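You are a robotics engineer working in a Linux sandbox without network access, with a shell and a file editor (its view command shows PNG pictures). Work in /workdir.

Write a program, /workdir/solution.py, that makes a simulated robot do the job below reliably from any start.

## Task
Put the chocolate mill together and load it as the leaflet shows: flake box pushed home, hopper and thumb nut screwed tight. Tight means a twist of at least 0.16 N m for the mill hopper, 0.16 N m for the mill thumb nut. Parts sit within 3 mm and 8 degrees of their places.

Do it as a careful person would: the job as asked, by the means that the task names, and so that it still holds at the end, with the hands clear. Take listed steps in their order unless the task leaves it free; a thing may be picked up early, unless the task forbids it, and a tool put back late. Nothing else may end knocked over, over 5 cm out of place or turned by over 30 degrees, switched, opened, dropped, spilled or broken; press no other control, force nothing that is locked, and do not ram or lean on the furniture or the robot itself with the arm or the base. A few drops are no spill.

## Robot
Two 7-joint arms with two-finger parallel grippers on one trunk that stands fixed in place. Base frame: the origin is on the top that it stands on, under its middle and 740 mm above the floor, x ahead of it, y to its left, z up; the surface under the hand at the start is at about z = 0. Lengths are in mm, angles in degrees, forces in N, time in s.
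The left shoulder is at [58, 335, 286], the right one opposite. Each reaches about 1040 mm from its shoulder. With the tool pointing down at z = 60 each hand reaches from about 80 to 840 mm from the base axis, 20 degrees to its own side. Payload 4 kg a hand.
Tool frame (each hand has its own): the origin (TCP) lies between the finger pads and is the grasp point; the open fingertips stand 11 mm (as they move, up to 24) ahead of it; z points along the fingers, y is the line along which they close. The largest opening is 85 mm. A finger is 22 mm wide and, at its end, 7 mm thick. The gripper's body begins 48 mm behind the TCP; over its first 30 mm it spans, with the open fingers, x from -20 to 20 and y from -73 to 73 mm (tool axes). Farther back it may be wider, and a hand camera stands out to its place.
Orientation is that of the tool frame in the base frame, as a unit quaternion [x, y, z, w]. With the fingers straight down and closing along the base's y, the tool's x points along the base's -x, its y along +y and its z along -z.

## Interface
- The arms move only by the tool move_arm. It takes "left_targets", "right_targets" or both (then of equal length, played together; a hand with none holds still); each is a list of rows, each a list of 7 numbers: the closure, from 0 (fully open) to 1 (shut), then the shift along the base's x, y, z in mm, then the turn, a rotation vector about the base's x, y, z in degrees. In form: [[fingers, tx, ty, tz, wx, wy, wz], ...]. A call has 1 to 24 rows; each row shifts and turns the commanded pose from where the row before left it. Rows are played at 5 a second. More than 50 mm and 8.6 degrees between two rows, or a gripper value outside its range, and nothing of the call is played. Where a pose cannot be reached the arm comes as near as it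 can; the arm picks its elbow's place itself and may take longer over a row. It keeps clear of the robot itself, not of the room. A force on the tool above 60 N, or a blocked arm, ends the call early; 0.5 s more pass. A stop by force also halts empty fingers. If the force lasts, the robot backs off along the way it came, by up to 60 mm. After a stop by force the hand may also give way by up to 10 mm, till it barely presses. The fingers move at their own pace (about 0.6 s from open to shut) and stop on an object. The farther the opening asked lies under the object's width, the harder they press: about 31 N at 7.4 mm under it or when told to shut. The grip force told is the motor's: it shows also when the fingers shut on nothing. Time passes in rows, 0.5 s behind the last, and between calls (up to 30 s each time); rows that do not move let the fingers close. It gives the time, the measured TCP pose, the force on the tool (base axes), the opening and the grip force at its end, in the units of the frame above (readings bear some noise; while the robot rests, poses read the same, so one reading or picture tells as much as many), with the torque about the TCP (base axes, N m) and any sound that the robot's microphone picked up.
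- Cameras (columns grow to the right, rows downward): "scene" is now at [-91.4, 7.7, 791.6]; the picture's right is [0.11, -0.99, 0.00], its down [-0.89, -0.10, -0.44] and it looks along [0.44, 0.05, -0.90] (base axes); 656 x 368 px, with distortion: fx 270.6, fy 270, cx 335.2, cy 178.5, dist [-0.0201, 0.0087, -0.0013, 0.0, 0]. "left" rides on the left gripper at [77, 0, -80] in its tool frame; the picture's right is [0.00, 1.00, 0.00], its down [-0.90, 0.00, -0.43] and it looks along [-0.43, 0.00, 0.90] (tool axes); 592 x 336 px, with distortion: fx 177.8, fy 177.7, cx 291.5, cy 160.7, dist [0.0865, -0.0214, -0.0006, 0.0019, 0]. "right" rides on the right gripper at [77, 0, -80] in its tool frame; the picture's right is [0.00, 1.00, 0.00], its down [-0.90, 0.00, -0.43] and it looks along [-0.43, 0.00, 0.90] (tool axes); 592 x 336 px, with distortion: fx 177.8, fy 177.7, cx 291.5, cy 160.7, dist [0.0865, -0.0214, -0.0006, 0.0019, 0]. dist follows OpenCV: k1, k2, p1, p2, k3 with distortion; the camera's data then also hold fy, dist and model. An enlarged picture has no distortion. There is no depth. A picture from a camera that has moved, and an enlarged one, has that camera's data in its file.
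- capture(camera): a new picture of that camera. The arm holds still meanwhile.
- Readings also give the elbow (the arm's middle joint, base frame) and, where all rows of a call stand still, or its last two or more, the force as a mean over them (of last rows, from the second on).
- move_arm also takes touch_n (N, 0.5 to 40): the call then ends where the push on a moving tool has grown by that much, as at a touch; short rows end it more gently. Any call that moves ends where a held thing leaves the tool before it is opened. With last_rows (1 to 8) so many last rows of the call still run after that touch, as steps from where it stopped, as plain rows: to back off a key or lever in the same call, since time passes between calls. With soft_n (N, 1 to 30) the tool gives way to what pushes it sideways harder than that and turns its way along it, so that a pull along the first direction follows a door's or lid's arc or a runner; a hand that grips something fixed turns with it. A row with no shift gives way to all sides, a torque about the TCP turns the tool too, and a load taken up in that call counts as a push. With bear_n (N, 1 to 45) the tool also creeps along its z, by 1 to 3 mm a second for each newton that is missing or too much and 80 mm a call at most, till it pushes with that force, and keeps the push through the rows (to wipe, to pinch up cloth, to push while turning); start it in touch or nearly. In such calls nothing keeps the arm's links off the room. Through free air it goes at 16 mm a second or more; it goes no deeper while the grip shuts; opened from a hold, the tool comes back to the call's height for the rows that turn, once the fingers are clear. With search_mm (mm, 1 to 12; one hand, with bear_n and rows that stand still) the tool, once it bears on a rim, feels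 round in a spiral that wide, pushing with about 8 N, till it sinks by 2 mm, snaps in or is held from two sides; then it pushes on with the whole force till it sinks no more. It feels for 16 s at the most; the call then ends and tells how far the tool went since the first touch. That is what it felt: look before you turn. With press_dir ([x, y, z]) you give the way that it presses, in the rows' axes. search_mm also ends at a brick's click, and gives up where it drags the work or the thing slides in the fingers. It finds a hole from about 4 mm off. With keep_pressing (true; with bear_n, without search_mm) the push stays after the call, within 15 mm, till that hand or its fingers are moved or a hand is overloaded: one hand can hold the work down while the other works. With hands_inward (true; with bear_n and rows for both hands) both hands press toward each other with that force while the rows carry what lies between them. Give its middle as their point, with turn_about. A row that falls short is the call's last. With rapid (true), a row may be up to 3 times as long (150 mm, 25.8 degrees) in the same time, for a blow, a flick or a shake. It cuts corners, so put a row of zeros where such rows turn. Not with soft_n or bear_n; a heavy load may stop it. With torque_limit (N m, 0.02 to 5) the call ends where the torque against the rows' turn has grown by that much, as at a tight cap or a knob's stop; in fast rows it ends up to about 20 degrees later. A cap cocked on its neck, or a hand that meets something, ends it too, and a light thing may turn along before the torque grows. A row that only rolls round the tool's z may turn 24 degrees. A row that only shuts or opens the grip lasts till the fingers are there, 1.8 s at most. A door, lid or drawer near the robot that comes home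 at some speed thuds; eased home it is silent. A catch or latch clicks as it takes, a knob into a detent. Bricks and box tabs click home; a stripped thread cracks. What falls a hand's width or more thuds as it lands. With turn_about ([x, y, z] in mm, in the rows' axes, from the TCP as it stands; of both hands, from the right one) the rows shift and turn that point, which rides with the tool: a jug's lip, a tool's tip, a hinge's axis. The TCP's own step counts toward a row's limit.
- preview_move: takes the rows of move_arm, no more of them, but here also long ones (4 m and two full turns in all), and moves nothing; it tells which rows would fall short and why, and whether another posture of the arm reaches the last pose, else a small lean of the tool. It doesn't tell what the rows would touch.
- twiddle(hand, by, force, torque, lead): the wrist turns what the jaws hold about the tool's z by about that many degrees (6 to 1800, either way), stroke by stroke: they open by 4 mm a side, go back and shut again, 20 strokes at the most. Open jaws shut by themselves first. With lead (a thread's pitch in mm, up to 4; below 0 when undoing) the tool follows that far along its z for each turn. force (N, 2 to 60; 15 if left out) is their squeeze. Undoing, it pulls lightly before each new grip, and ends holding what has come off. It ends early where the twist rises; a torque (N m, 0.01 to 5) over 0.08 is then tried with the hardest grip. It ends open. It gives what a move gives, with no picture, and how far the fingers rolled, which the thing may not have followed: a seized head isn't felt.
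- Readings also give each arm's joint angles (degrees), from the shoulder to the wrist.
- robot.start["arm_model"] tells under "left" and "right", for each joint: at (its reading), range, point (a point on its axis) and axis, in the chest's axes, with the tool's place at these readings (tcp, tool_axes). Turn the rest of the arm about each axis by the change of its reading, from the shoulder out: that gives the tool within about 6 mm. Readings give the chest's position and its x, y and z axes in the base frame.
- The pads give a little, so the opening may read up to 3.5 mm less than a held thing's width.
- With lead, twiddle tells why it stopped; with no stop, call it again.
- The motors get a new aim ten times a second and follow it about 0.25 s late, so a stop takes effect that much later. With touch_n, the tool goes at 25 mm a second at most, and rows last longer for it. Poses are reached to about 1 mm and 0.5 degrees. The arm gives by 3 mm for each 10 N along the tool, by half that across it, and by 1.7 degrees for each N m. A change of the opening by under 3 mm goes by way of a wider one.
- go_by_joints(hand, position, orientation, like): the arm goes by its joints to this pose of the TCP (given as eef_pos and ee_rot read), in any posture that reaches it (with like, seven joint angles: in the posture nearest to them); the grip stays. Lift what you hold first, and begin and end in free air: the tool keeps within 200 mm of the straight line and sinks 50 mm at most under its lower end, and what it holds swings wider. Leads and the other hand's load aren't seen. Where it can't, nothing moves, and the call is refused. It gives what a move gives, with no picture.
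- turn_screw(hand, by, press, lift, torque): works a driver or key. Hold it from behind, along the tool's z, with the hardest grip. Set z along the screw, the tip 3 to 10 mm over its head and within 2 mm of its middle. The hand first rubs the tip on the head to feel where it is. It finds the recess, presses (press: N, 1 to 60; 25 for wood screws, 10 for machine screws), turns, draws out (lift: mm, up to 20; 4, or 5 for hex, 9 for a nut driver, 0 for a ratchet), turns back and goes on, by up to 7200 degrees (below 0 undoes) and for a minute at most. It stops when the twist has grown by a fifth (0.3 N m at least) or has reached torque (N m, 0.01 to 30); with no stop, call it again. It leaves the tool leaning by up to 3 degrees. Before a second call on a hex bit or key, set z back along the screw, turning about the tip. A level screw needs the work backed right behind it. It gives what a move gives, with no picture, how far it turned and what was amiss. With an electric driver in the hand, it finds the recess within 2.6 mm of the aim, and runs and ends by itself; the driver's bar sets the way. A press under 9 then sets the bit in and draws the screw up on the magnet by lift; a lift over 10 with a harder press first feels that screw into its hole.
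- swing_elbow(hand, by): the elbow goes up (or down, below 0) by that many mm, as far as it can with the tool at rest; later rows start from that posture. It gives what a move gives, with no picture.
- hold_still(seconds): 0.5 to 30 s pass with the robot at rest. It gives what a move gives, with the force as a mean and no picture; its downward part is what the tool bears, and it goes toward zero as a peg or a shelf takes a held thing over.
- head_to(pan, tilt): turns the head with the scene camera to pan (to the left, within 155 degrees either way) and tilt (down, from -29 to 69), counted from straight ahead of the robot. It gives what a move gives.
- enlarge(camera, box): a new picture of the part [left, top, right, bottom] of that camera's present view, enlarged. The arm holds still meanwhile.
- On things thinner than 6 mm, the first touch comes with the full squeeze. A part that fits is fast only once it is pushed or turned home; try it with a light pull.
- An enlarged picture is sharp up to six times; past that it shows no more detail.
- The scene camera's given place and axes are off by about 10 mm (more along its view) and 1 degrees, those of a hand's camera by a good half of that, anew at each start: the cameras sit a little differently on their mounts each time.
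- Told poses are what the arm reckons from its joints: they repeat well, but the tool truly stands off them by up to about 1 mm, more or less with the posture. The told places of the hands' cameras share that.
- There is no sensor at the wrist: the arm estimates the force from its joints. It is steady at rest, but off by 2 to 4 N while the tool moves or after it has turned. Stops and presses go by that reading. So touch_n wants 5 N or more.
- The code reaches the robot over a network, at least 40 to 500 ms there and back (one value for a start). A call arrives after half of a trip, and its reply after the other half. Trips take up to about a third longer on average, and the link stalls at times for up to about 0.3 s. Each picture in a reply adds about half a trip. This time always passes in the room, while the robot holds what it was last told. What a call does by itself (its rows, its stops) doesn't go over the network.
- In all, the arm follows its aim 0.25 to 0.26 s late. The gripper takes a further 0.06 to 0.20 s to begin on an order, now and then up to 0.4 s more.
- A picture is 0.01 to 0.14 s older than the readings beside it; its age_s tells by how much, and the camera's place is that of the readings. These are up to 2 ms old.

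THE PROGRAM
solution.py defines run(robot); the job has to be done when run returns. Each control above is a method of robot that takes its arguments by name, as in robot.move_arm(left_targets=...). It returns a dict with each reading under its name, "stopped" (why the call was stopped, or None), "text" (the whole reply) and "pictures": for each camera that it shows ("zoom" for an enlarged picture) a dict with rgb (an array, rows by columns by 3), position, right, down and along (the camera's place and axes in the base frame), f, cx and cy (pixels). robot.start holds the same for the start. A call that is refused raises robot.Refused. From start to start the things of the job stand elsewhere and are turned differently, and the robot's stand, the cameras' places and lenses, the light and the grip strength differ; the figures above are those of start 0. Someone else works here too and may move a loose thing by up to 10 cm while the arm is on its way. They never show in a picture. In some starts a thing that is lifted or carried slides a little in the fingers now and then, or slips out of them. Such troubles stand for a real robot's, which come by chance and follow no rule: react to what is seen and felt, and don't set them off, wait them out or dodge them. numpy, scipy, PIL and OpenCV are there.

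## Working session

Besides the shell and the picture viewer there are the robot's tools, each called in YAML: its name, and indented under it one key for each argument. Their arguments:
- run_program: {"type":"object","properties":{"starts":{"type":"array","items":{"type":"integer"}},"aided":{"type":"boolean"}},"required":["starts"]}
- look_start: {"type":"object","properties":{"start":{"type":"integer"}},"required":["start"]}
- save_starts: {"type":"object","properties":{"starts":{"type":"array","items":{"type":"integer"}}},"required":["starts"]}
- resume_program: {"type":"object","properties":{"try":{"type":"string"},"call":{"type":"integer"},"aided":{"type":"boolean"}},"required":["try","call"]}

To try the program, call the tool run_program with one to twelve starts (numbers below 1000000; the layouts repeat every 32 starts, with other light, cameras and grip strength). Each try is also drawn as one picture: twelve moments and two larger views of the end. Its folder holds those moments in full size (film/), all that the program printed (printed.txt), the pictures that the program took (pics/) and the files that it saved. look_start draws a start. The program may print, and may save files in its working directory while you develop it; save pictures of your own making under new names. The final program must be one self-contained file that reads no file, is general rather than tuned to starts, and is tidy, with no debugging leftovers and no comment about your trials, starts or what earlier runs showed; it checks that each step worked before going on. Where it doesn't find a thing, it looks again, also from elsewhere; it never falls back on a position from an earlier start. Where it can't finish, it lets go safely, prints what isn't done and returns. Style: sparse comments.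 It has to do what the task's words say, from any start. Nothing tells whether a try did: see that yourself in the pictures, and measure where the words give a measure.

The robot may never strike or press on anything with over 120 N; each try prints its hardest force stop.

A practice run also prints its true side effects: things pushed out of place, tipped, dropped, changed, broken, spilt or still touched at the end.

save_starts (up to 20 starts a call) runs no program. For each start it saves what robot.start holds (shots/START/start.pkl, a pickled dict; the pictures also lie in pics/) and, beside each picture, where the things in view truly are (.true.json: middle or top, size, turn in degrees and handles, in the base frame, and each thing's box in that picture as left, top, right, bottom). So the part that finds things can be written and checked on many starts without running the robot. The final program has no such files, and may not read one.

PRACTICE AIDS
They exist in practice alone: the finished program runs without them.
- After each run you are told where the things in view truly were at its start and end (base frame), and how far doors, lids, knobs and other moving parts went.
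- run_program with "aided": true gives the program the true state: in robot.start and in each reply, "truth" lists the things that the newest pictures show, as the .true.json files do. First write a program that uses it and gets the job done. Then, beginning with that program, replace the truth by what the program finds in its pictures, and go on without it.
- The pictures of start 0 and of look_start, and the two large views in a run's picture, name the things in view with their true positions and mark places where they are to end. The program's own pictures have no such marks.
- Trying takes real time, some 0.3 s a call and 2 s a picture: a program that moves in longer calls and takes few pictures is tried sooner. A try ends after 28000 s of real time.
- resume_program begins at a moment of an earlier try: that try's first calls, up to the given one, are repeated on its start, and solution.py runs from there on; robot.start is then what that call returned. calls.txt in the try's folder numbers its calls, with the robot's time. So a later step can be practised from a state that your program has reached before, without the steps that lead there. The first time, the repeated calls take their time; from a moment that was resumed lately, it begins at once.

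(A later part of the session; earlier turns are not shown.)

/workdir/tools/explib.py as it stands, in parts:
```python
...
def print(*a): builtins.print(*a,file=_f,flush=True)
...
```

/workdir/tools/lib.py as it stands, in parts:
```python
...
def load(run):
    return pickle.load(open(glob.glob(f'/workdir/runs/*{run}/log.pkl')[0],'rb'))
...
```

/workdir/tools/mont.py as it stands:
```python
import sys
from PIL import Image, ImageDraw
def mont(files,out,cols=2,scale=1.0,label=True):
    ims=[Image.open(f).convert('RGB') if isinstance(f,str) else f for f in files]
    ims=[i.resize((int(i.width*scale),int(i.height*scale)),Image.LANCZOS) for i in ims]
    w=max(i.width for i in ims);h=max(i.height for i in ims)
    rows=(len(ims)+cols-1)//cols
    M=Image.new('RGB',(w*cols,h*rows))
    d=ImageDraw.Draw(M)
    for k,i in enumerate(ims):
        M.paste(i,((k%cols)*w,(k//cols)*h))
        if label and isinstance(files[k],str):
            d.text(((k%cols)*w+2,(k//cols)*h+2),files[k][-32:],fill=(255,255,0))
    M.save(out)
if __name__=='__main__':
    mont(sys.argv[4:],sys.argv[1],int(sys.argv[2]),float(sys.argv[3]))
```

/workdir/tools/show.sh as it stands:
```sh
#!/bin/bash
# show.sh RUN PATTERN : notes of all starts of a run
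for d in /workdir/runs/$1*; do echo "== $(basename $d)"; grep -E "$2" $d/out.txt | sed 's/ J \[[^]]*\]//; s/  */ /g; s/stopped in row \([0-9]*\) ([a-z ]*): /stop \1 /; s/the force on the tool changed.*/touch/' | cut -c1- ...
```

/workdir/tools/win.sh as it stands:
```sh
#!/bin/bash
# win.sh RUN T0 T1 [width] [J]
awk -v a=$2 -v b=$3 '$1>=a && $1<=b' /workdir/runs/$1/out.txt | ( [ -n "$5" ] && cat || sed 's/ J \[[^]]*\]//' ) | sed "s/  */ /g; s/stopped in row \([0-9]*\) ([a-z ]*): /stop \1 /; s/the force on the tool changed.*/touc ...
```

```bash
cd /workdir && tools/win.sh 013_start10 143 184 260; tools/win.sh 013_start10 205 230 200; python3 - <<'E'
import sys; sys.path.insert(0,'tools')
from lib import *
L=load('013_start10')
for e in L:
    if e['kind']=='call' and e['name']=='twiddle': print(e['reply']['text'][-900:])
E
```

```text
 143.4 # 83 l 13 [227.9, 504.9, 173.3] F [0.0, -1.5, -2.3] Mz -0.07 w 85.10 0.00 
 143.4 pin hopper [206.25 466.23 7.42] yaw 0.0 tilt 0.3 0.84
 143.4 GRIP hopper left 59 -0.20 [207.65 467.73 46.25] yaw 45.0 tilt 164.7
 146.0 # 86 l 2 [217.2, 476.3, 94.0] F [0.2, -0.9, -0.3] Mz 0.03 w 85.10 0.00 
 146.0 measure hopper [206.61 466.89 7.6 ] yaw -0.0 tilt 0.0 [ 0.36 0.66 0.18 0.31 -0.16 -0. ] 0.84
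 147.3 # 88 l 3 [215.3, 475.4, 83.8] F [-0.4, 0.6, 0.2] Mz 0.00 w 72.30 0.10 
 149.5 # 89 l 8 T [208.0, 468.0, 46.2] F [0.9, -2.4, -1.2] Mz -0.14 w 72.30 0.00 
 151.0 # 90 l 1 [208.0, 468.0, 46.1] F [1.0, -1.8, -1.6] Mz -0.19 w 58.70 41.80 
 152.6 # 91 l 5 [207.8, 468.0, 113.5] F [-0.3, -0.5, -3.2] Mz -0.12 w 58.70 41.60 
 152.6 SETBACK hopper the left arm finds no clear way
 157.8 # 92 l 15 [226.0, 151.2, 202.5] F [-1.3, -1.0, -1.4] Mz -0.16 w 58.70 42.20 
 157.8 load hopper [ 0.22 0.43 0.33 -0.04 0.03 0.03] 0.71 (0, 0, 0)
 157.8 base [223.7 152.97 -0.83] yaw -102.4 tilt 0.1 [-0.55 0.09 -0.37 -0.02 -0.04 -0.05] 0.68
 157.8 LINE UP hopper [-0.69 0.44 0.54 0.26 -0.43 -0.02]
 159.2 # 95 l 2 [225.0, 151.2, 196.1] F [-1.7, -2.4, -2.6] Mz -0.06 w 58.70 42.10 
 164.6 # 96 l 24 T [225.6, 152.0, 123.8] F [2.8, 2.0, -0.4] Mz 0.10 w 58.70 41.50 
 166.6 # 97 l 8 T [225.7, 151.7, 107.4] F [-0.7, 1.3, 0.2] Mz -0.09 w 58.70 41.70 ['stop 7 touch
 167.7 # 98 l 3 T [225.7, 151.7, 107.4] F [0.1, -0.4, 0.7] Mz -0.01 w 58.70 42.10 ['stop 3 touch
 167.7 LOWERED hopper [0.12 0.61 4.86]
 180.3 # 99 twid l 0 {'by': 900, 'force': 25, 'torque': 0.22, 'lead': 2.5} [225.5, 151.9, 107.5] F [0.9, -0.7, -1.0] Mz 0.15 w 73.30 0.10 ['fingers rolled: 2.0', 'strokes: 2', 'stopped: the twist at the wrist rose to the torque asked for']
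 181.3 # 100 l 2 [225.4, 152.1, 107.6] F [0.5, -1.0, -1.0] Mz 0.01 w 68.30 0.10 
 182.9 # 101 l 1 [225.3, 152.0, 107.7] F [0.0, -1.9, -0.5] Mz -0.01 w 57.10 41.40 
 183.9 # 102 l 2 [225.3, 152.0, 107.7] F [-0.4, -0.5, 0.2] Mz 0.05 w 57.10 41.20 
 205.2 # 124 l 2 [225.0, 151.7, 107.4] F [-4.2, -4.2, 0.0] Mz -0.05 w 57.10 41.60 
 206.2 # 125 l 2 [225.0, 151.6, 107.4] F [-2.9, -3.3, -1.6] Mz 0.01 w 57.10 41.40 
 207.2 # 126 l 1 [226.0, 151.8, 107.5] F [-1.1, -1.6, -1.0] Mz -0.03 w 67.70 0.10 
 207.2 TWIST hopper [ 0.02 0.08 0.06 0.02 0.1 0.14 0.11 0.19 0.16 0.14 0.13 0.13 0.03 0.02 0. -0.01 0. -0.02 -0.05 -0.03 0. -0.03 -0.05 -0.02 0.04]
 208.6 # 127 l 4 [228.3, 139.4, 155.9] F [-0.8, -1.4, -1.1] Mz -0.01 w 67.70 0.00 
 209.6 # 128 l 2 [224.1, 152.3, 217.4] F [0.6, -0.9, -0.9] Mz -0.06 w 85.10 0.00 
 209.6 base [224.71 152.44 -0.61] yaw -102.4 tilt 0.1 [ 1. -0.53 0.22 -0.01 -0.07 0.04] 0.84
 209.6 SEAT hopper [ 0.34 -0.25 5.03 -0.07 0.09 0.01] 0.88
 212.7 # 131 l 5 [225.0, 151.7, 242.1] F [-0.3, 0.2, -2.0] Mz -0.03 w 85.10 0.10 
 212.7 pin hopper [218.92 165.11 72.05] yaw -0.2 tilt 17.5 0.61
 212.7 GRIP hopper left 59 -0.80 [225.09 150.76 121.74] yaw -61.0 tilt 162.5
 215.1 # 134 l 4 [229.9, 137.1, 169.4] F [-0.4, -0.9, -0.7] Mz 0.10 w 85.10 0.00 
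 215.1 measure hopper [219.6 165.2 69.71] yaw -0.9 tilt 17.4 [ 0.69 0.09 -2.34 0.28 -0.95 -0.72] 0.32
 215.1 pin hopper [224.06 152.51 68.38] yaw 0.1 tilt 0.4 0.84
 215.1 measure hopper [224.25 152.42 68.4 ] yaw 0.1 tilt 0.0 [ 5.33 -12.69 -3.65 -15.95 -7.07 1.27] 0.84
 215.1 GRIP hopper left 59 -0.80 [224.25 152.42 120.48] yaw -44.9 tilt 180.0
 216.9 # 136 l 3 [224.9, 152.9, 170.8] F [0.8, -1.0, -1.1] Mz 0.02 w 85.10 0.00 
 216.9 measure hopper [224.41 152.45 68.57] yaw 0.1 tilt 0.0 [0.15 0.03 0.17 0. 0. 0.01] 0.70
 218.2 # 138 l 3 [223.9, 151.9, 159.0] F [-0.8, -1.6, -2.7] Mz 0.03 w 72.30 0.00 
 220.4 # 139 l 8 T [225.3, 153.3, 120.5] F [1.5, 0.8, 1.7] Mz 0.09 w 72.30 0.10 
 221.1 # 140 l 1 [224.5, 151.9, 120.5] F [0.6, 0.4, 1.7] Mz 0.05 w 72.30 0.10 
 221.9 # 141 l 1 [224.4, 152.0, 120.4] F [0.5, 0.2, 2.0] Mz 0.02 w 72.30 0.00 
 223.4 # 142 l 1 [224.3, 152.8, 120.8] F [0.9, 0.3, 2.1] Mz -0.03 w 57.10 41.00 
 225.5 # 143 l 7 [224.2, 153.3, 216.8] F [1.0, 1.9, -24.1] Mz -0.04 w 57.10 41.50 
 226.7 # 144 l 2 [224.2, 152.2, 217.1] F [-0.3, -0.1, -23.7] Mz -0.16 w 57.10 40.40 
 226.7 load hopper [ 1.81 -0.42 0.8 0.49 2.25 0. ] 0.78 (0, 0, 0)
 226.7 base [220.16 150.56 -0.02] yaw -104.0 tilt 0.0 [-4.55 -1.87 0.59 -0.07 0.01 -1.63] 0.18
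 226.7 leads base [(0.34, [239.0, 75.0]), (0.26, [286.0, 163.0]), (0.26, [307.0, 211.0]), (0.13, [-38.0, 33.0])]
 226.7 pin base [232.62 176.67 12.21] yaw -23.4 tilt 0.9 0.33
 226.7 pin base [183.96 162.5 10.21] yaw 65.5 tilt 0.7 0.32
 226.7 pin base [219.16 151.04 5.74] yaw -121.2 tilt 0.5 0.29
 226.7 SETBACK hopper the base is no longer where it was
clock: 180.3
left_eef_pos: [225.5, 151.9, 107.5]
left_ee_rot: [0.887, -0.443, -0.121, -0.048]
left_wrist_force: [0.9, -0.7, -1.0]
left_mean force: [0.92, -0.81, -0.93]
left_moment: [0.08, 0.12, 0.15]
left_grip_width: 73.3
left_grasp_force: 0.1
left_joint angles: [34.2, 23.5, -16.6, 125.9, 8.2, 46.8, -3.7]
left_elbow: [201.2, 240.8, 672.1]
right_eef_pos: [384.1, -357.8, 692.5]
right_ee_rot: [0.951, -0.04, 0.306, 0.01]
right_wrist_force: [2.1, -1.9, 1.5]
right_mean force: [2.05, -1.74, 1.38]
right_moment: [0.37, 0.13, 0.44]
right_grip_width: 84.8
right_grasp_force: 0.1
right_joint angles: [-2.9, -7.9, 2.1, 47.8, -0.2, 104.3, 0.2]
right_elbow: [2.0, -331.8, 703.0]
chest position: [0.2, 0.1, 285.8]
chest axes: [[1.0, 0.0, 0.0], [0.0, 1.0, 0.0], [0.0, 0.0, 1.0]]
head pan, tilt: [17.6, 63.9]
fingers rolled: 2.0
strokes: 2
stopped: the twist at the wrist rose to the torque asked for
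```

```bash
cd /workdir && python3 - <<'E'
import sys; sys.path.insert(0,'tools')
from lib import *
for r in sorted(glob.glob('runs/01*'))+['runs/009_start8']:
    try: L=pickle.load(open(r+'/log.pkl','rb'))
    except Exception as e: continue
    for e in L:
        if e['kind']=='call' and e['name']=='twiddle':
            t=[l for l in e['reply']['text'].split('\n') if not l.startswith(('clock','left_','right_','chest','head','truth'))]
            h=e['args']['hand']
            print(r[5:],e['n'],e['args']['lead'],e['reply'][h+'_eef_pos'][2],' | '.join(t)[:170])
E
```

```text
010_start12 106 2.5 117.5 fingers rolled: 700.0 | strokes: 6 | stopped: the twist at the wrist rose to the torque asked for
010_start3 105 2.5 116.8 fingers rolled: 711.0 | strokes: 6 | stopped: the twist at the wrist rose to the torque asked for
010_start8 104 2.5 115.7 fingers rolled: 702.0 | strokes: 6 | stopped: the twist at the wrist rose to the torque asked for
010_start8 286 2 174.6 fingers rolled: 920.0 | strokes: 6
010_start8 287 2 171.3 fingers rolled: 900.0 | strokes: 6
010_start8 288 2 170.9 fingers rolled: 336.0 | strokes: 4 | stopped: the twist at the wrist rose to the torque asked for
010_start9 145 2.5 117.4 fingers rolled: 692.0 | strokes: 6 | stopped: the twist at the wrist rose to the torque asked for
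010_start9 302 2 175.6 fingers rolled: 900.0 | strokes: 6
010_start9 303 2 173.4 fingers rolled: 800.0 | strokes: 5
010_start9 304 2 171.8 fingers rolled: 464.0 | strokes: 5 | stopped: the twist at the wrist rose to the torque asked for
013_start0 138 2.5 117.6 fingers rolled: 706.0 | strokes: 6 | stopped: the twist at the wrist rose to the torque asked for
013_start0 256 1.25 177.1 fingers rolled: 900.0 | strokes: 6
013_start0 257 1.25 175.1 fingers rolled: 740.0 | strokes: 5
013_start0 258 1.25 173.3 fingers rolled: 516.0 | strokes: 5 | stopped: the twist at the wrist rose to the torque asked for
013_start1 108 2.5 116.8 fingers rolled: 687.0 | strokes: 6 | stopped: the twist at the wrist rose to the torque asked for
013_start10 99 2.5 107.5 fingers rolled: 2.0 | strokes: 2 | stopped: the twist at the wrist rose to the torque asked for
013_start2 105 2.5 116.6 fingers rolled: 700.0 | strokes: 6 | stopped: the twist at the wrist rose to the torque asked for
013_start2 264 1.25 178.0 fingers rolled: 900.0 | strokes: 6
013_start2 265 1.25 176.7 fingers rolled: 740.0 | strokes: 5
013_start2 266 1.25 176.0 fingers rolled: 516.0 | strokes: 5 | stopped: the twist at the wrist rose to the torque asked for
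013_start5 111 2.5 115.8 fingers rolled: 696.0 | strokes: 6 | stopped: the twist at the wrist rose to the torque asked for
013_start5 254 1.25 176.6 fingers rolled: 880.0 | strokes: 6
013_start5 255 1.25 174.0 fingers rolled: 770.0 | strokes: 5
013_start5 256 1.25 172.5 fingers rolled: 490.0 | strokes: 5 | stopped: the twist at the wrist rose to the torque asked for
013_start7 203 2.5 116.4 fingers rolled: 692.0 | strokes: 6 | stopped: the twist at the wrist rose to the torque asked for
```

```bash
cd /workdir && tools/win.sh 013_start0 625 665 150 J | cut -c1-170; python3 - <<'E'
import sys; sys.path.insert(0,'tools')
from lib import *
L=load('013_start0')
for e in L[-45:]:
    if e['kind']=='call':
        for t in e['reply'].get('truth') or []:
            if t['name'] in ('mill thumb nut','chocolate mill base','mill crank'): print(e['n'],t['name'],t['centre'],t.get('yaw'),end='; ')
        if e['reply'].get('truth'): print()
E
```

```text
 627.2 # 258 twid r 0 {'by': 900, 'force': 25, 'torque': 0.22, 'lead': 1.25} [219.5, -4.5, 173.3] F [2.3, 0.6, -0.7] Mz 0.17 w 42.10 0.00 J [90, 19, 3
 631.2 # 259 r 17 [219.3, -4.6, 173.5] F [1.4, 0.6, -0.3] Mz 0.14 w 37.10 0.10 J [66, 17, 3, 114, -2, 49, -4] 
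 632.2 # 260 r 1 [219.4, -4.4, 173.6] F [1.6, 0.7, -0.2] Mz 0.19 w 28.50 30.90 J [66, 17, 3, 114, -1, 49, -4] 
 633.2 # 261 r 2 [219.4, -4.4, 173.6] F [1.9, 0.5, -0.6] Mz 0.30 w 28.50 30.50 J [66, 17, 4, 114, -2, 49, -5] 
 634.1 # 262 r 2 [219.4, -4.4, 173.6] F [2.3, 0.8, -0.7] Mz 0.16 w 28.50 30.70 J [67, 17, 4, 114, -2, 49, -6] 
 635.1 # 263 r 2 [219.4, -4.4, 173.6] F [1.5, 0.7, -1.5] Mz 0.28 w 28.50 30.80 J [67, 17, 4, 114, -2, 49, -8] 
 636.1 # 264 r 2 [219.4, -4.4, 173.6] F [1.8, 0.3, -1.8] Mz 0.52 w 28.50 30.60 J [67, 17, 4, 114, -2, 49, -9] 
 637.1 # 265 r 2 [219.4, -4.4, 173.6] F [1.8, -0.3, -1.1] Mz 0.57 w 28.50 30.50 J [67, 17, 4, 114, -2, 49, -10] 
 638.1 # 266 r 2 [219.4, -4.4, 173.5] F [2.8, 0.4, -1.1] Mz 0.62 w 28.90 30.80 J [68, 17, 5, 114, -2, 49, -12] 
 639.1 # 267 r 2 [219.4, -4.4, 173.5] F [2.5, -0.5, 0.1] Mz 0.63 w 28.90 31.20 J [68, 17, 5, 114, -2, 49, -13] 
 640.1 # 268 r 2 [219.4, -4.3, 173.5] F [2.1, -0.6, 0.7] Mz 0.58 w 29.20 30.40 J [68, 17, 5, 114, -2, 49, -14] 
 641.1 # 269 r 2 [219.3, -4.4, 173.5] F [2.0, 0.0, 1.0] Mz 0.51 w 29.20 30.80 J [68, 17, 6, 114, -2, 49, -16] 
 642.1 # 270 r 2 [219.3, -4.4, 173.4] F [2.2, 0.4, 0.5] Mz 0.47 w 29.60 31.10 J [69, 17, 6, 114, -2, 49, -18] 
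 643.1 # 271 r 2 [219.3, -4.4, 173.4] F [2.6, 1.0, 0.1] Mz 0.48 w 29.60 31.20 J [69, 17, 6, 114, -2, 49, -19] 
 644.1 # 272 r 2 [219.3, -4.4, 173.4] F [1.7, 1.2, 0.7] Mz 0.35 w 29.60 31.10 J [69, 17, 7, 114, -2, 49, -20] 
 645.1 # 273 r 2 [219.3, -4.3, 173.4] F [2.5, 0.4, 0.7] Mz 0.51 w 30.00 30.80 J [69, 17, 7, 114, -2, 49, -22] 
 646.0 # 274 r 2 [219.3, -4.3, 173.4] F [2.0, -0.4, -0.1] Mz 0.55 w 30.00 30.60 J [70, 17, 7, 114, -2, 49, -24] 
 647.1 # 275 r 2 [219.3, -4.4, 173.4] F [1.7, -1.0, 0.2] Mz 0.38 w 30.00 30.50 J [69, 17, 7, 114, -3, 49, -24] 
 648.0 # 276 r 2 [219.4, -4.4, 173.4] F [1.6, -0.1, 0.4] Mz 0.42 w 30.00 31.20 J [70, 17, 8, 114, -3, 49, -26] 
 649.0 # 277 r 2 [219.4, -4.4, 173.3] F [1.7, -0.4, 0.2] Mz 0.36 w 30.00 31.10 J [70, 17, 8, 114, -3, 49, -27] 
 650.0 # 278 r 2 [219.4, -4.4, 173.3] F [1.4, -0.1, 0.1] Mz 0.24 w 30.00 30.50 J [70, 17, 8, 114, -3, 49, -28] 
 651.0 # 279 r 2 [219.3, -4.4, 173.3] F [1.5, -0.4, 0.5] Mz 0.18 w 30.00 31.10 J [70, 17, 9, 114, -3, 49, -30] 
 652.0 # 280 r 2 [219.3, -4.4, 173.3] F [1.6, -0.7, 0.4] Mz 0.08 w 29.60 30.70 J [71, 17, 9, 114, -4, 49, -32] 
 653.0 # 281 r 2 [219.3, -4.4, 173.3] F [2.2, -0.2, 0.2] Mz 0.03 w 29.60 30.60 J [71, 17, 9, 114, -4, 49, -33] 
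 654.0 # 282 r 2 [219.3, -4.4, 173.3] F [2.3, -0.2, 0.0] Mz 0.17 w 29.60 30.90 J [71, 17, 9, 114, -4, 49, -34] 
 655.0 # 283 r 2 [219.3, -4.4, 173.3] F [1.8, 0.2, -0.1] Mz 0.12 w 29.60 30.60 J [72, 17, 10, 114, -4, 49, -36] 
 655.9 # 284 r 2 [219.3, -4.3, 173.3] F [1.9, -0.2, -0.6] Mz 0.25 w 29.20 31.10 J [72, 17, 10, 114, -4, 49, -37] 
 657.1 # 285 r 1 [219.2, -4.4, 173.3] F [1.7, -0.5, -0.7] Mz 0.22 w 36.30 0.10 J [72, 17, 10, 114, -4, 49, -37] 
 657.1 TWIST thumb nut [-0.03 0.08 -0.06 0.06 0.3 0.35 0.4 0.41 0.36 0.29 0.25 0.26 0.13 0.29 0.33 0.16 0.2 0.14 0.02 -0.04 -0.14 -0.19 -0.05 -0.1 0.0
 658.5 # 286 r 4 [219.5, -5.1, 223.1] F [1.4, -0.6, -1.4] Mz 0.03 w 36.30 0.00 J [72, 12, 10, 109, -2, 58, -39] 
 659.8 # 287 r 1 [219.4, -4.0, 218.0] F [0.1, 0.6, 1.0] Mz 0.13 w 84.60 0.00 J [72, 13, 10, 109, -2, 58, -39] 
 659.8 base [219.51 -4.35 -0.29] yaw 42.6 tilt 0.1 [ 0.43 0.25 -0.08 0.11 -0.02 -0.08] 0.85
 659.8 SEAT thumb nut [-0.23 -0.21 0.43 0.04 -0. -0. ] 0.89
250 chocolate mill base [234.0, -21.0, 77.0] 42.0; 250 mill crank [243.0, 17.0, 148.0] 42.0; 250 mill thumb nut [218.0, -4.0, 172.0] -1.0; 
251 chocolate mill base [234.0, -21.0, 77.0] 42.0; 251 mill crank [243.0, 17.0, 148.0] 42.0; 251 mill thumb nut [218.0, -5.0, 166.0] -1.0; 
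252 chocolate mill base [234.0, -21.0, 77.0] 42.0; 252 mill crank [243.0, 17.0, 148.0] 42.0; 252 mill thumb nut [219.0, -4.0, 166.0] -1.0; 
253 chocolate mill base [234.0, -21.0, 77.0] 42.0; 253 mill crank [243.0, 17.0, 148.0] 42.0; 253 mill thumb nut [218.0, -4.0, 166.0] -1.0; 
254 chocolate mill base [234.0, -21.0, 77.0] 42.0; 254 mill crank [243.0, 17.0, 149.0] 42.0; 254 mill thumb nut [219.0, -4.0, 159.0] -10.0; 
255 chocolate mill base [234.0, -21.0, 77.0] 42.0; 255 mill crank [243.0, 17.0, 149.0] 42.0; 255 mill thumb nut [219.0, -4.0, 159.0] -10.0; 
256 chocolate mill base [234.0, -21.0, 77.0] 43.0; 256 mill crank [243.0, 17.0, 149.0] 43.0; 256 mill thumb nut [219.0, -4.0, 155.0] 171.0; 
257 chocolate mill base [234.0, -21.0, 77.0] 43.0; 257 mill crank [241.0, 16.0, 149.0] 42.0; 257 mill thumb nut [219.0, -4.0, 153.0] 151.0; 
258 chocolate mill base [234.0, -21.0, 77.0] 43.0; 258 mill crank [241.0, 15.0, 151.0] 41.0; 258 mill thumb nut [219.0, -4.0, 151.0] -6.0; 
259 chocolate mill base [234.0, -21.0, 77.0] 43.0; 259 mill crank [241.0, 15.0, 151.0] 41.0; 259 mill thumb nut [219.0, -4.0, 151.0] -6.0; 
260 chocolate mill base [234.0, -21.0, 77.0] 43.0; 260 mill crank [241.0, 15.0, 151.0] 41.0; 260 mill thumb nut [219.0, -4.0, 151.0] -6.0; 
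261 chocolate mill base [234.0, -21.0, 77.0] 43.0; 261 mill crank [241.0, 15.0, 151.0] 41.0; 261 mill thumb nut [219.0, -4.0, 151.0] -7.0; 
262 chocolate mill base [234.0, -21.0, 77.0] 43.0; 262 mill crank [241.0, 16.0, 151.0] 41.0; 262 mill thumb nut [219.0, -4.0, 151.0] -9.0; 
263 chocolate mill base [234.0, -21.0, 77.0] 42.0; 263 mill crank [241.0, 15.0, 151.0] 41.0; 263 mill thumb nut [219.0, -4.0, 151.0] -10.0; 
264 chocolate mill base [234.0, -21.0, 77.0] 42.0; 264 mill crank [241.0, 15.0, 151.0] 41.0; 264 mill thumb nut [219.0, -4.0, 151.0] -11.0; 
265 chocolate mill base [234.0, -21.0, 77.0] 42.0; 265 mill crank [241.0, 15.0, 151.0] 41.0; 265 mill thumb nut [219.0, -4.0, 151.0] -11.0; 
266 chocolate mill base [234.0, -21.0, 77.0] 42.0; 266 mill crank [241.0, 15.0, 151.0] 41.0; 266 mill thumb nut [219.0, -4.0, 151.0] -11.0; 
267 chocolate mill base [234.0, -21.0, 77.0] 42.0; 267 mill crank [241.0, 15.0, 151.0] 41.0; 267 mill thumb nut [219.0, -4.0, 151.0] -11.0; 
268 chocolate mill base [234.0, -21.0, 77.0] 42.0; 268 mill crank [241.0, 15.0, 151.0] 41.0; 268 mill thumb nut [219.0, -4.0, 151.0] -11.0; 
269 chocolate mill base [234.0, -21.0, 77.0] 42.0; 269 mill crank [241.0, 15.0, 151.0] 41.0; 269 mill thumb nut [219.0, -4.0, 151.0] -11.0; 
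270 chocolate mill base [234.0, -21.0, 77.0] 42.0; 270 mill crank [241.0, 15.0, 151.0] 41.0; 270 mill thumb nut [219.0, -4.0, 151.0] -11.0; 
271 chocolate mill base [234.0, -21.0, 77.0] 42.0; 271 mill crank [241.0, 15.0, 151.0] 41.0; 271 mill thumb nut [219.0, -4.0, 151.0] -11.0; 
272 chocolate mill base [234.0, -21.0, 77.0] 42.0; 272 mill crank [241.0, 15.0, 151.0] 41.0; 272 mill thumb nut [219.0, -4.0, 151.0] -11.0; 
273 chocolate mill base [234.0, -21.0, 77.0] 42.0; 273 mill crank [241.0, 15.0, 151.0] 41.0; 273 mill thumb nut [219.0, -4.0, 151.0] -11.0; 
274 chocolate mill base [234.0, -21.0, 77.0] 42.0; 274 mill crank [241.0, 15.0, 151.0] 41.0; 274 mill thumb nut [219.0, -4.0, 151.0] -11.0; 
275 chocolate mill base [234.0, -21.0, 77.0] 42.0; 275 mill crank [241.0, 15.0, 151.0] 41.0; 275 mill thumb nut [219.0, -4.0, 151.0] -11.0; 
276 chocolate mill base [234.0, -21.0, 77.0] 42.0; 276 mill crank [241.0, 15.0, 151.0] 41.0; 276 mill thumb nut [219.0, -4.0, 151.0] -11.0; 
277 chocolate mill base [234.0, -21.0, 77.0] 42.0; 277 mill crank [241.0, 15.0, 151.0] 41.0; 277 mill thumb nut [219.0, -4.0, 151.0] -11.0; 
278 chocolate mill base [234.0, -21.0, 77.0] 42.0; 278 mill crank [241.0, 15.0, 151.0] 41.0; 278 mill thumb nut [219.0, -4.0, 151.0] -11.0; 
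279 chocolate mill base [234.0, -21.0, 77.0] 42.0; 279 mill crank [241.0, 15.0, 151.0] 41.0; 279 mill thumb nut [219.0, -4.0, 151.0] -11.0; 
280 chocolate mill base [234.0, -21.0, 77.0] 42.0; 280 mill crank [241.0, 16.0, 151.0] 41.0; 280 mill thumb nut [219.0, -4.0, 151.0] -11.0; 
281 chocolate mill base [234.0, -21.0, 77.0] 42.0; 281 mill crank [241.0, 16.0, 151.0] 41.0; 281 mill thumb nut [219.0, -4.0, 151.0] -11.0; 
282 chocolate mill base [234.0, -21.0, 77.0] 42.0; 282 mill crank [241.0, 16.0, 151.0] 41.0; 282 mill thumb nut [219.0, -4.0, 151.0] -11.0; 
283 chocolate mill base [234.0, -21.0, 77.0] 42.0; 283 mill crank [241.0, 16.0, 151.0] 41.0; 283 mill thumb nut [219.0, -4.0, 151.0] -11.0; 
284 chocolate mill base [234.0, -21.0, 77.0] 42.0; 284 mill crank [241.0, 16.0, 151.0] 41.0; 284 mill thumb nut [219.0, -4.0, 151.0] -11.0; 
285 chocolate mill base [234.0, -21.0, 77.0] 42.0; 285 mill crank [241.0, 16.0, 151.0] 41.0; 285 mill thumb nut [219.0, -4.0, 151.0] -11.0; 
286 chocolate mill base [234.0, -21.0, 77.0] 42.0; 286 mill crank [241.0, 16.0, 151.0] 41.0; 286 mill thumb nut [219.0, -4.0, 151.0] -11.0; 
287 chocolate mill base [234.0, -21.0, 77.0] 42.0; 287 mill crank [241.0, 16.0, 151.0] 41.0; 287 mill thumb nut [219.0, -4.0, 151.0] -11.0; 
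288 chocolate mill base [234.0, -21.0, 77.0] 42.0; 288 mill crank [241.0, 16.0, 151.0] 41.0; 288 mill thumb nut [219.0, -4.0, 151.0] -11.0; 
289 chocolate mill base [234.0, -21.0, 77.0] 42.0; 289 mill crank [241.0, 16.0, 151.0] 41.0; 289 mill thumb nut [219.0, -4.0, 151.0] -11.0; 
290 chocolate mill base [234.0, -21.0, 77.0] 42.0; 290 mill crank [241.0, 16.0, 151.0] 41.0; 290 mill thumb nut [219.0, -4.0, 151.0] -11.0; 
```

```bash
cd /workdir && cat runs/013_start0/printed.txt; tail -5 runs/013_start0/calls.txt; tools/win.sh 013_start7 450 463 170
```

```text
grating disc: it slipped out of the fingers
chocolate wheel: it slipped out of the fingers
The mill is assembled and loaded.
real 1111 cpu 40 began 23:41:41
286 658.5 s move_arm
287 659.8 s move_arm
288 659.9 s enlarge
289 660.3 s enlarge
290 665.7 s move_arm
 451.7 # 204 l 15 [233.6, -218.1, 116.7] F [0.6, -1.6, 0.4] Mz -0.24 w 68.00 0.00 
 453.5 # 205 l 1 [233.6, -218.0, 116.5] F [-1.0, -1.7, 1.5] Mz -0.19 w 57.10 34.00 
 454.7 # 206 l 2 [233.6, -218.0, 116.5] F [-0.7, -1.9, 2.0] Mz -0.01 w 57.10 33.70 
 455.9 # 207 l 2 [233.6, -218.0, 116.5] F [-0.8, -1.1, 2.1] Mz 0.04 w 57.10 33.20 
 457.1 # 208 l 2 [233.6, -218.0, 116.5] F [0.3, -0.4, 0.0] Mz 0.13 w 57.10 32.60 
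 458.2 # 209 l 2 [233.6, -218.0, 116.5] F [0.2, -0.3, -0.2] Mz 0.18 w 57.10 32.20 
 459.4 # 210 l 2 [233.6, -218.0, 116.5] F [-0.4, -0.6, 1.1] Mz 0.33 w 57.10 33.10 
 460.6 # 211 l 1 [233.6, -218.0, 116.5] F [-0.6, -0.6, 1.8] Mz 0.04 w 67.70 0.00 
 460.6 TWIST hopper [-0.23 -0.05 0. 0.09 0.14 0.29]
 462.2 # 212 l 4 [233.8, -217.8, 166.3] F [0.7, 0.1, 1.6] Mz -0.41 w 67.70 0.10 
```

```bash
cd /workdir && tools/show.sh 013_start7 'SETBACK|GRIP|SEAT|LOWERED|LINE UP' 150 | head -70; tools/show.sh 013_start1/ 'SEAT crank|SETBACK|GRIP crank|LOWERED crank' 150 | head -14
```

```text
== 013_start7
 92.5 GRIP flake box left 17.40 6.10 [148.2 -39.91 36.86] yaw 5.9 tilt 168.0
 108.5 LINE UP flake box [-0.17 -0.61 0.9 0.65 -0.14 -0.23]
 121.4 SETBACK flake box it caught on its way in
 139.4 GRIP flake box right 57 -0.26 [407.29 186.97 36.31] yaw 150.3 tilt 169.8
 139.4 SETBACK flake box the right arm finds no clear way
 150.3 GRIP flake box left 57 -1.10 [408.65 186.11 33.48] yaw 149.8 tilt 179.7
 180.4 LINE UP flake box [ 0.04 -1.08 1.69 -2.96 -1.22 0.08]
 204.8 SEAT flake box [0.17 0.03 0.02 0.22 0.04 0.31] 0.78
 228.8 GRIP grating disc right 17.80 0.60 [ 19.32 139.92 32.15] yaw 45.1 tilt 164.7
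 242.6 SETBACK grating disc it slipped out of the fingers
 256.4 GRIP grating disc left 17.80 0.60 [105.21 105.01 33.3 ] yaw 0.1 tilt 165.7
 290.6 GRIP grating disc left 17.80 -0.60 [198.45 21.31 32.22] yaw -60.0 tilt 179.7
 305.2 LINE UP grating disc [ 0.13 0.03 0.91 0.38 -0.54 0.3 ]
 311.6 LOWERED grating disc [-0.1 -1. 75.79]
 321.6 LOWERED grating disc [-0.16 -1.28 -1.31]
 326.2 SEAT grating disc [ 0.01 -0.05 -0.27 0.05 0.14 0.01] 0.85
 335.9 GRIP hopper left 59 -0.20 [288.79 274.77 44.58] yaw -74.1 tilt 176.3
 362.4 GRIP hopper left 59 -0.80 [401.41 159.07 52.89] yaw -30.2 tilt 179.6
 377.1 LINE UP hopper [-0.11 0.35 -1.2 0.02 -0.03 -0.62]
 388.8 LOWERED hopper [-0.17 -0.89 5.7 ]
 463.3 SEAT hopper [-0.03 -0.03 1.35 0.07 -0.03 -0. ] 0.91
 474.0 GRIP chocolate wheel right 45.20 0.10 [ 373.2 -466.57 33.32] yaw -107.4 tilt 164.4
 515.0 GRIP chocolate wheel left 45.20 -0.60 [239.51 -1.31 39.39] yaw -60.0 tilt 179.4
 530.5 LINE UP chocolate wheel [-0.45 -0.28 -0.77 -0.7 -0.88 -0.08]
 539.8 LOWERED chocolate wheel [0.81 0.53 1.07]
 544.1 SEAT chocolate wheel [ 0.28 0.69 1.1 -0.31 0.11 -0.01] 0.85
 555.2 GRIP press plate right 24 0.00 [ 187.12 -519.72 46.61] yaw -34.0 tilt 164.9
 585.1 GRIP press plate right 14.40 -0.55 [219.75 1.06 64.51] yaw 62.9 tilt 179.8
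 598.5 LINE UP press plate [ 1. 1.25 -0.19 -0.43 0.23 0.27]
 606.6 LOWERED press plate [ 0.18 0.17 -0.01]
 611.0 SEAT press plate [-0.22 0.45 0.21 -0.02 0.12 0.87] 0.70
 617.5 GRIP crank right 22 -0.80 [ 242.48 -534.4 51.84] yaw -70.6 tilt 163.1
 653.1 GRIP crank left 26 -0.45 [206.23 20.95 29.2 ] yaw -59.4 tilt 178.4
 656.3 GRIP crank left 26 -0.45 [206.91 22.88 26.37] yaw -59.4 tilt 180.0
 669.0 LINE UP crank [-0.11 -1.86 -0.31 0.02 -0.58 -0.11]
 677.0 LOWERED crank [ 0.01 -0.02 0.51]
 681.9 SEAT crank [0.62 0.38 3.93 0.09 7.65 0.37] 0.83
 686.0 GRIP crank left 26 -0.45 [ 227.06 -219.97 160.7 ] yaw -161.4 tilt 170.8
 698.2 LINE UP crank [ 1.17 0.59 -1.02 -0.17 -0.25 0.18]
 707.4 LOWERED crank [ 0.44 -0.25 3.32]
 716.7 SETBACK crank it caught on its way down
 717.8 LINE UP crank [-0.24 1.54 0.29 -0.07 -0.45 0.14]
 725.6 LOWERED crank [1.19 0.3 3.01]
 736.7 SETBACK crank it caught on its way down
 737.7 LINE UP crank [-0.33 -1.79 0.48 0.29 0.28 -0.27]
 745.3 LOWERED crank [0.47 0.05 3.02]
 754.6 SETBACK crank it caught on its way down
 754.6 SETBACK crank there is no room to put it down
 754.6 SETBACK crank there is no room to put it down
 754.6 SETBACK crank there is no room to put it down
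 754.6 SETBACK crank there is no room to put it down
 754.6 SETBACK crank there is no room to put it down
 754.6 SETBACK crank there is no room to put it down
 754.6 SETBACK crank there is no room to put it down
 754.6 SETBACK crank there is no room to put it down
 754.6 SETBACK crank there is no room to put it down
 754.6 SETBACK crank there is no room to put it down
 754.6 SETBACK crank there is no room to put it down
 754.6 SETBACK crank there is no room to put it down
== calls.txt
== film
== film.png
== log.pkl
== out.txt
== pics
== printed.txt
== solution.pygrep: /workdir/runs/013_start1/calls.txt/out.txt: Not a directory
grep: /workdir/runs/013_start1/film/out.txt: No such file or directory
grep: /workdir/runs/013_start1/film.png/out.txt: Not a directory
grep: /workdir/runs/013_start1/log.pkl/out.txt: Not a directory
grep: /workdir/runs/013_start1/out.txt/out.txt: Not a directory
grep: /workdir/runs/013_start1/pics/out.txt: No such file or directory
grep: /workdir/runs/013_start1/printed.txt/out.txt: Not a directory
grep: /workdir/runs/013_start1/solution.py/out.txt: Not a directory
```

View /workdir/runs/013_start7/film.png

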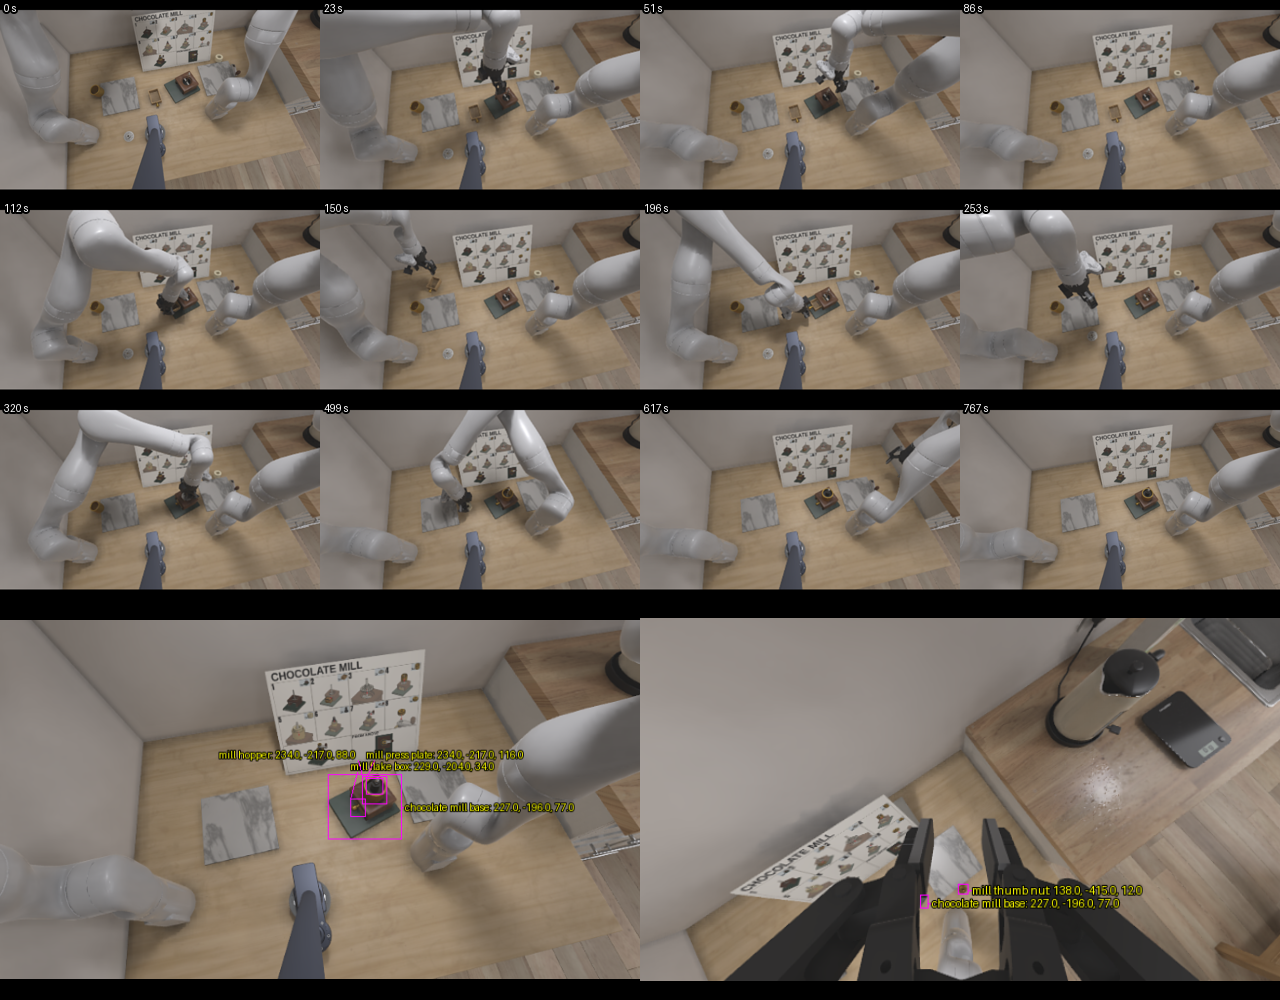

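```bash
cd /workdir && tools/win.sh 013_start7 75 150 170 | grep -v ' leads ' | tail -42; grep -E 'SEAT crank|SETBACK|LOWERED crank' runs/013_start1/out.txt | head -12 | cut -c1-120; tools/show.sh 01 'SEAT crank' 120 | head -30
```

```text
 92.5 # 51 l 16 [224.0, -27.5, 167.2] F [-0.3, 0.9, -1.1] Mz 0.00 w 85.20 0.00 
 92.5 pin flake box [198.32 -34.77 0.45] yaw -84.1 tilt 0.0 0.74
 92.5 GRIP flake box left 17.40 6.10 [148.2 -39.91 36.86] yaw 5.9 tilt 168.0
 96.6 # 54 l 3 [158.4, -39.0, 86.1] F [0.0, -0.2, -2.1] Mz -0.36 w 57.10 0.00 
 96.6 measure flake box [197.77 -34.62 0. ] yaw -84.0 tilt 0.0 [-0.54 0.15 -0.45 0. 0.03 0.14] 0.62
 98.5 # 56 l 3 [155.6, -38.3, 73.5] F [-0.6, -0.1, -0.7] Mz -0.04 w 30.40 0.20 
 100.9 # 57 l 8 T [146.7, -40.3, 36.9] F [-0.3, 0.3, 1.2] Mz 0.02 w 30.40 0.00 
 102.6 # 58 l 1 [147.3, -39.6, 36.6] F [-1.9, -1.0, -2.0] Mz -0.15 w 30.40 0.10 
 103.8 # 59 l 1 [147.6, -39.7, 36.3] F [-1.7, -0.5, -2.0] Mz -0.04 w 18.00 33.60 
 105.6 # 60 l 5 [147.3, -39.8, 111.8] F [-1.4, 1.9, -0.6] Mz -0.25 w 18.00 33.90 
 108.5 # 61 l 10 [190.7, -83.1, 96.3] F [-0.3, -0.2, -0.5] Mz 0.13 w 18.00 33.70 
 108.5 load flake box [ 0.58 0.27 -0.57 -0.59 0.63 0.37] 0.67 (0, 0, 0)
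 108.5 base [ 233.79 -217.61 -0.22] yaw -162.2 tilt 0.0 [-0.05 -0.98 -0.22 -0. -0. -0.24] 0.88
 108.5 LINE UP flake box [-0.17 -0.61 0.9 0.65 -0.14 -0.23]
 112.1 # 64 l 9 T [189.7, -83.2, 53.5] F [1.3, -0.5, 2.1] Mz 0.13 w 18.00 34.10 
 113.1 # 65 l 1 [190.9, -84.6, 53.4] F [0.1, -0.4, 1.3] Mz 0.03 w 18.00 33.70 
 114.1 # 66 l 1 [191.1, -83.6, 53.2] F [-0.3, 0.4, -0.1] Mz 0.11 w 18.00 34.10 
 116.9 # 67 l 14 T [197.1, -102.4, 53.1] F [1.5, 1.2, 3.5] Mz 0.00 w 18.00 33.50 ['stop 10 touch
 118.2 # 68 l 8 T [196.8, -102.9, 53.1] F [0.2, 2.2, -2.7] Mz -0.03 w 18.00 34.00 ['stop 3 touch
 119.6 # 69 l 3 [190.9, -83.6, 53.3] F [0.5, -0.8, -0.9] Mz -0.11 w 18.00 34.30 
 121.4 # 70 l 5 [190.2, -83.7, 96.6] F [-0.4, -1.0, -1.5] Mz -0.13 w 18.00 33.90 
 121.4 SETBACK flake box it caught on its way in
 124.8 # 71 l 12 [385.2, 199.7, 111.6] F [0.6, 1.4, -2.8] Mz -0.11 w 18.00 34.10 
 124.8 load flake box [-0.28 0.04 1.28 -0.29 -1.89 -0.14] 0.67 (0, 0, 0)
 128.8 # 73 l 14 T [385.6, 199.6, 46.0] F [0.5, -1.7, 2.8] Mz 0.05 w 18.00 33.90 
 130.8 # 74 l 6 T [385.0, 199.5, 37.0] F [-0.7, -0.3, 5.9] Mz 0.18 w 17.70 34.10 
 132.9 # 75 l 1 [385.0, 199.4, 37.0] F [0.7, 0.3, 0.3] Mz 0.07 w 27.20 0.10 
 134.4 # 76 l 4 [392.2, 195.0, 84.2] F [-0.9, 0.8, 0.0] Mz -0.13 w 27.20 0.00 
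 139.4 # 77 l 16 [385.4, 301.6, 692.5] F [0.6, 1.9, -2.2] Mz -0.10 w 27.20 0.20 
 139.4 GRIP flake box right 57 -0.26 [407.29 186.97 36.31] yaw 150.3 tilt 169.8
 139.4 SETBACK flake box the right arm finds no clear way
 450.3 LOWERED crank [-0.4   0.4  -1.22]
 455.4 SEAT crank [-0.24  1.11  2.88 -0.54 10.81  0.25] 0.87
 495.3 LOWERED crank [ 0.48 -0.03  1.55]
 500.6 SEAT crank [ 0.5  -0.46  3.45  0.04  8.57  0.34] 0.78
 529.9 LOWERED crank [0.46 0.07 1.81]
 535.0 SEAT crank [ 0.72  0.06  3.44 -0.66  7.96  0.01] 0.78
 561.8 LOWERED crank [ 0.93 -0.27  0.3 ]
 566.9 SEAT crank [ 0.49 -0.15  3.48 -0.01  8.59  0.52] 0.78
 597.7 LOWERED crank [ 0.38 -0.07  1.04]
 603.4 SEAT crank [ 0.79 -0.16  3.53  0.51  7.54  0.48] 0.78
 634.1 LOWERED crank [ 0.37 -0.47  1.8 ]
 639.1 SEAT crank [ 0.82 -0.23  3.45  0.35  7.64  0.43] 0.78
== 010_start12
 339.6 SEAT crank [-0.33 0.78 7.25 0.13 -0.06 0.53] 0.49
 373.6 SEAT crank [ 0.86 0.17 3.23 0.03 -0.03 -0.06] 0.69
 398.7 SEAT crank [ 0.93 -0.29 3.28 0.1 -0.03 -0.02] 0.69
 424.3 SEAT crank [ 1. 0.17 3.27 0.04 0.05 -0.18] 0.69
 450.5 SEAT crank [ 0.88 -0.05 3.3 0.1 -0.05 -0.05] 0.69
 475.3 SEAT crank [ 0.87 -0.71 3.03 0.23 -0.16 -0.39] 0.66
 500.6 SEAT crank [ 0.95 0. 3.15 -0.13 0.13 0.25] 0.70
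 526.4 SEAT crank [ 1.01 -0.48 3.13 0.26 0.05 0.05] 0.69
 552.5 SEAT crank [ 0.91 -0.36 3.45 0.19 0.08 -0.15] 0.70
 575.7 SEAT crank [ 0.93 -0.55 3.22 0.05 0.13 -0.56] 0.69
 600.0 SEAT crank [ 1.01 0.69 3.45 0.11 0.17 -0.21] 0.70
 622.3 SEAT crank [ 0.99 -0.39 3.22 0.22 0.04 -0.04] 0.70
== 010_start3
 391.5 SEAT crank [0.62 0.49 3.83 0.07 0.07 0.36] 0.70
 415.6 SEAT crank [ 0.22 0.24 2.69 -0.13 0.07 0.38] 0.69
 443.3 SEAT crank [ 0.64 -0.4 3.65 -0.03 0.04 0.97] 0.70
 468.4 SEAT crank [ 0.54 0.09 3.66 0.04 -0.05 0.43] 0.69
 493.2 SEAT crank [0.67 0.04 3.59 0.03 0.14 0.41] 0.70
 518.3 SEAT crank [ 0.64 0.16 3.79 -0.07 0.09 0.68] 0.70
 543.1 SEAT crank [ 0.61 0.44 3.87 -0.08 0.04 -0.02] 0.69
 566.3 SEAT crank [ 0.69 0.22 3.17 -0.06 -0.01 0.32] 0.71
 589.4 SEAT crank [ 0.26 0.41 2.6 -0.13 0.12 0.08] 0.71
 615.9 SEAT crank [ 0.7 -0.62 3.52 0.09 0.11 0.25] 0.71
== 010_start8
 486.1 SEAT crank [ 0.79 1.15 2.72 -0.11 -0.01 -0.05] 0.66
 521.9 SEAT crank [ 0.2 0.1 1.23 -0.15 -0.08 0.37] 0.67
== 010_start9
 510.6 SEAT crank [ 0.1 -0.22 -2.44 0.05 0.57 0.07] 0.51
== 011_start9grep: /workdir/runs/011_start9/out.txt: No such file or directory
```

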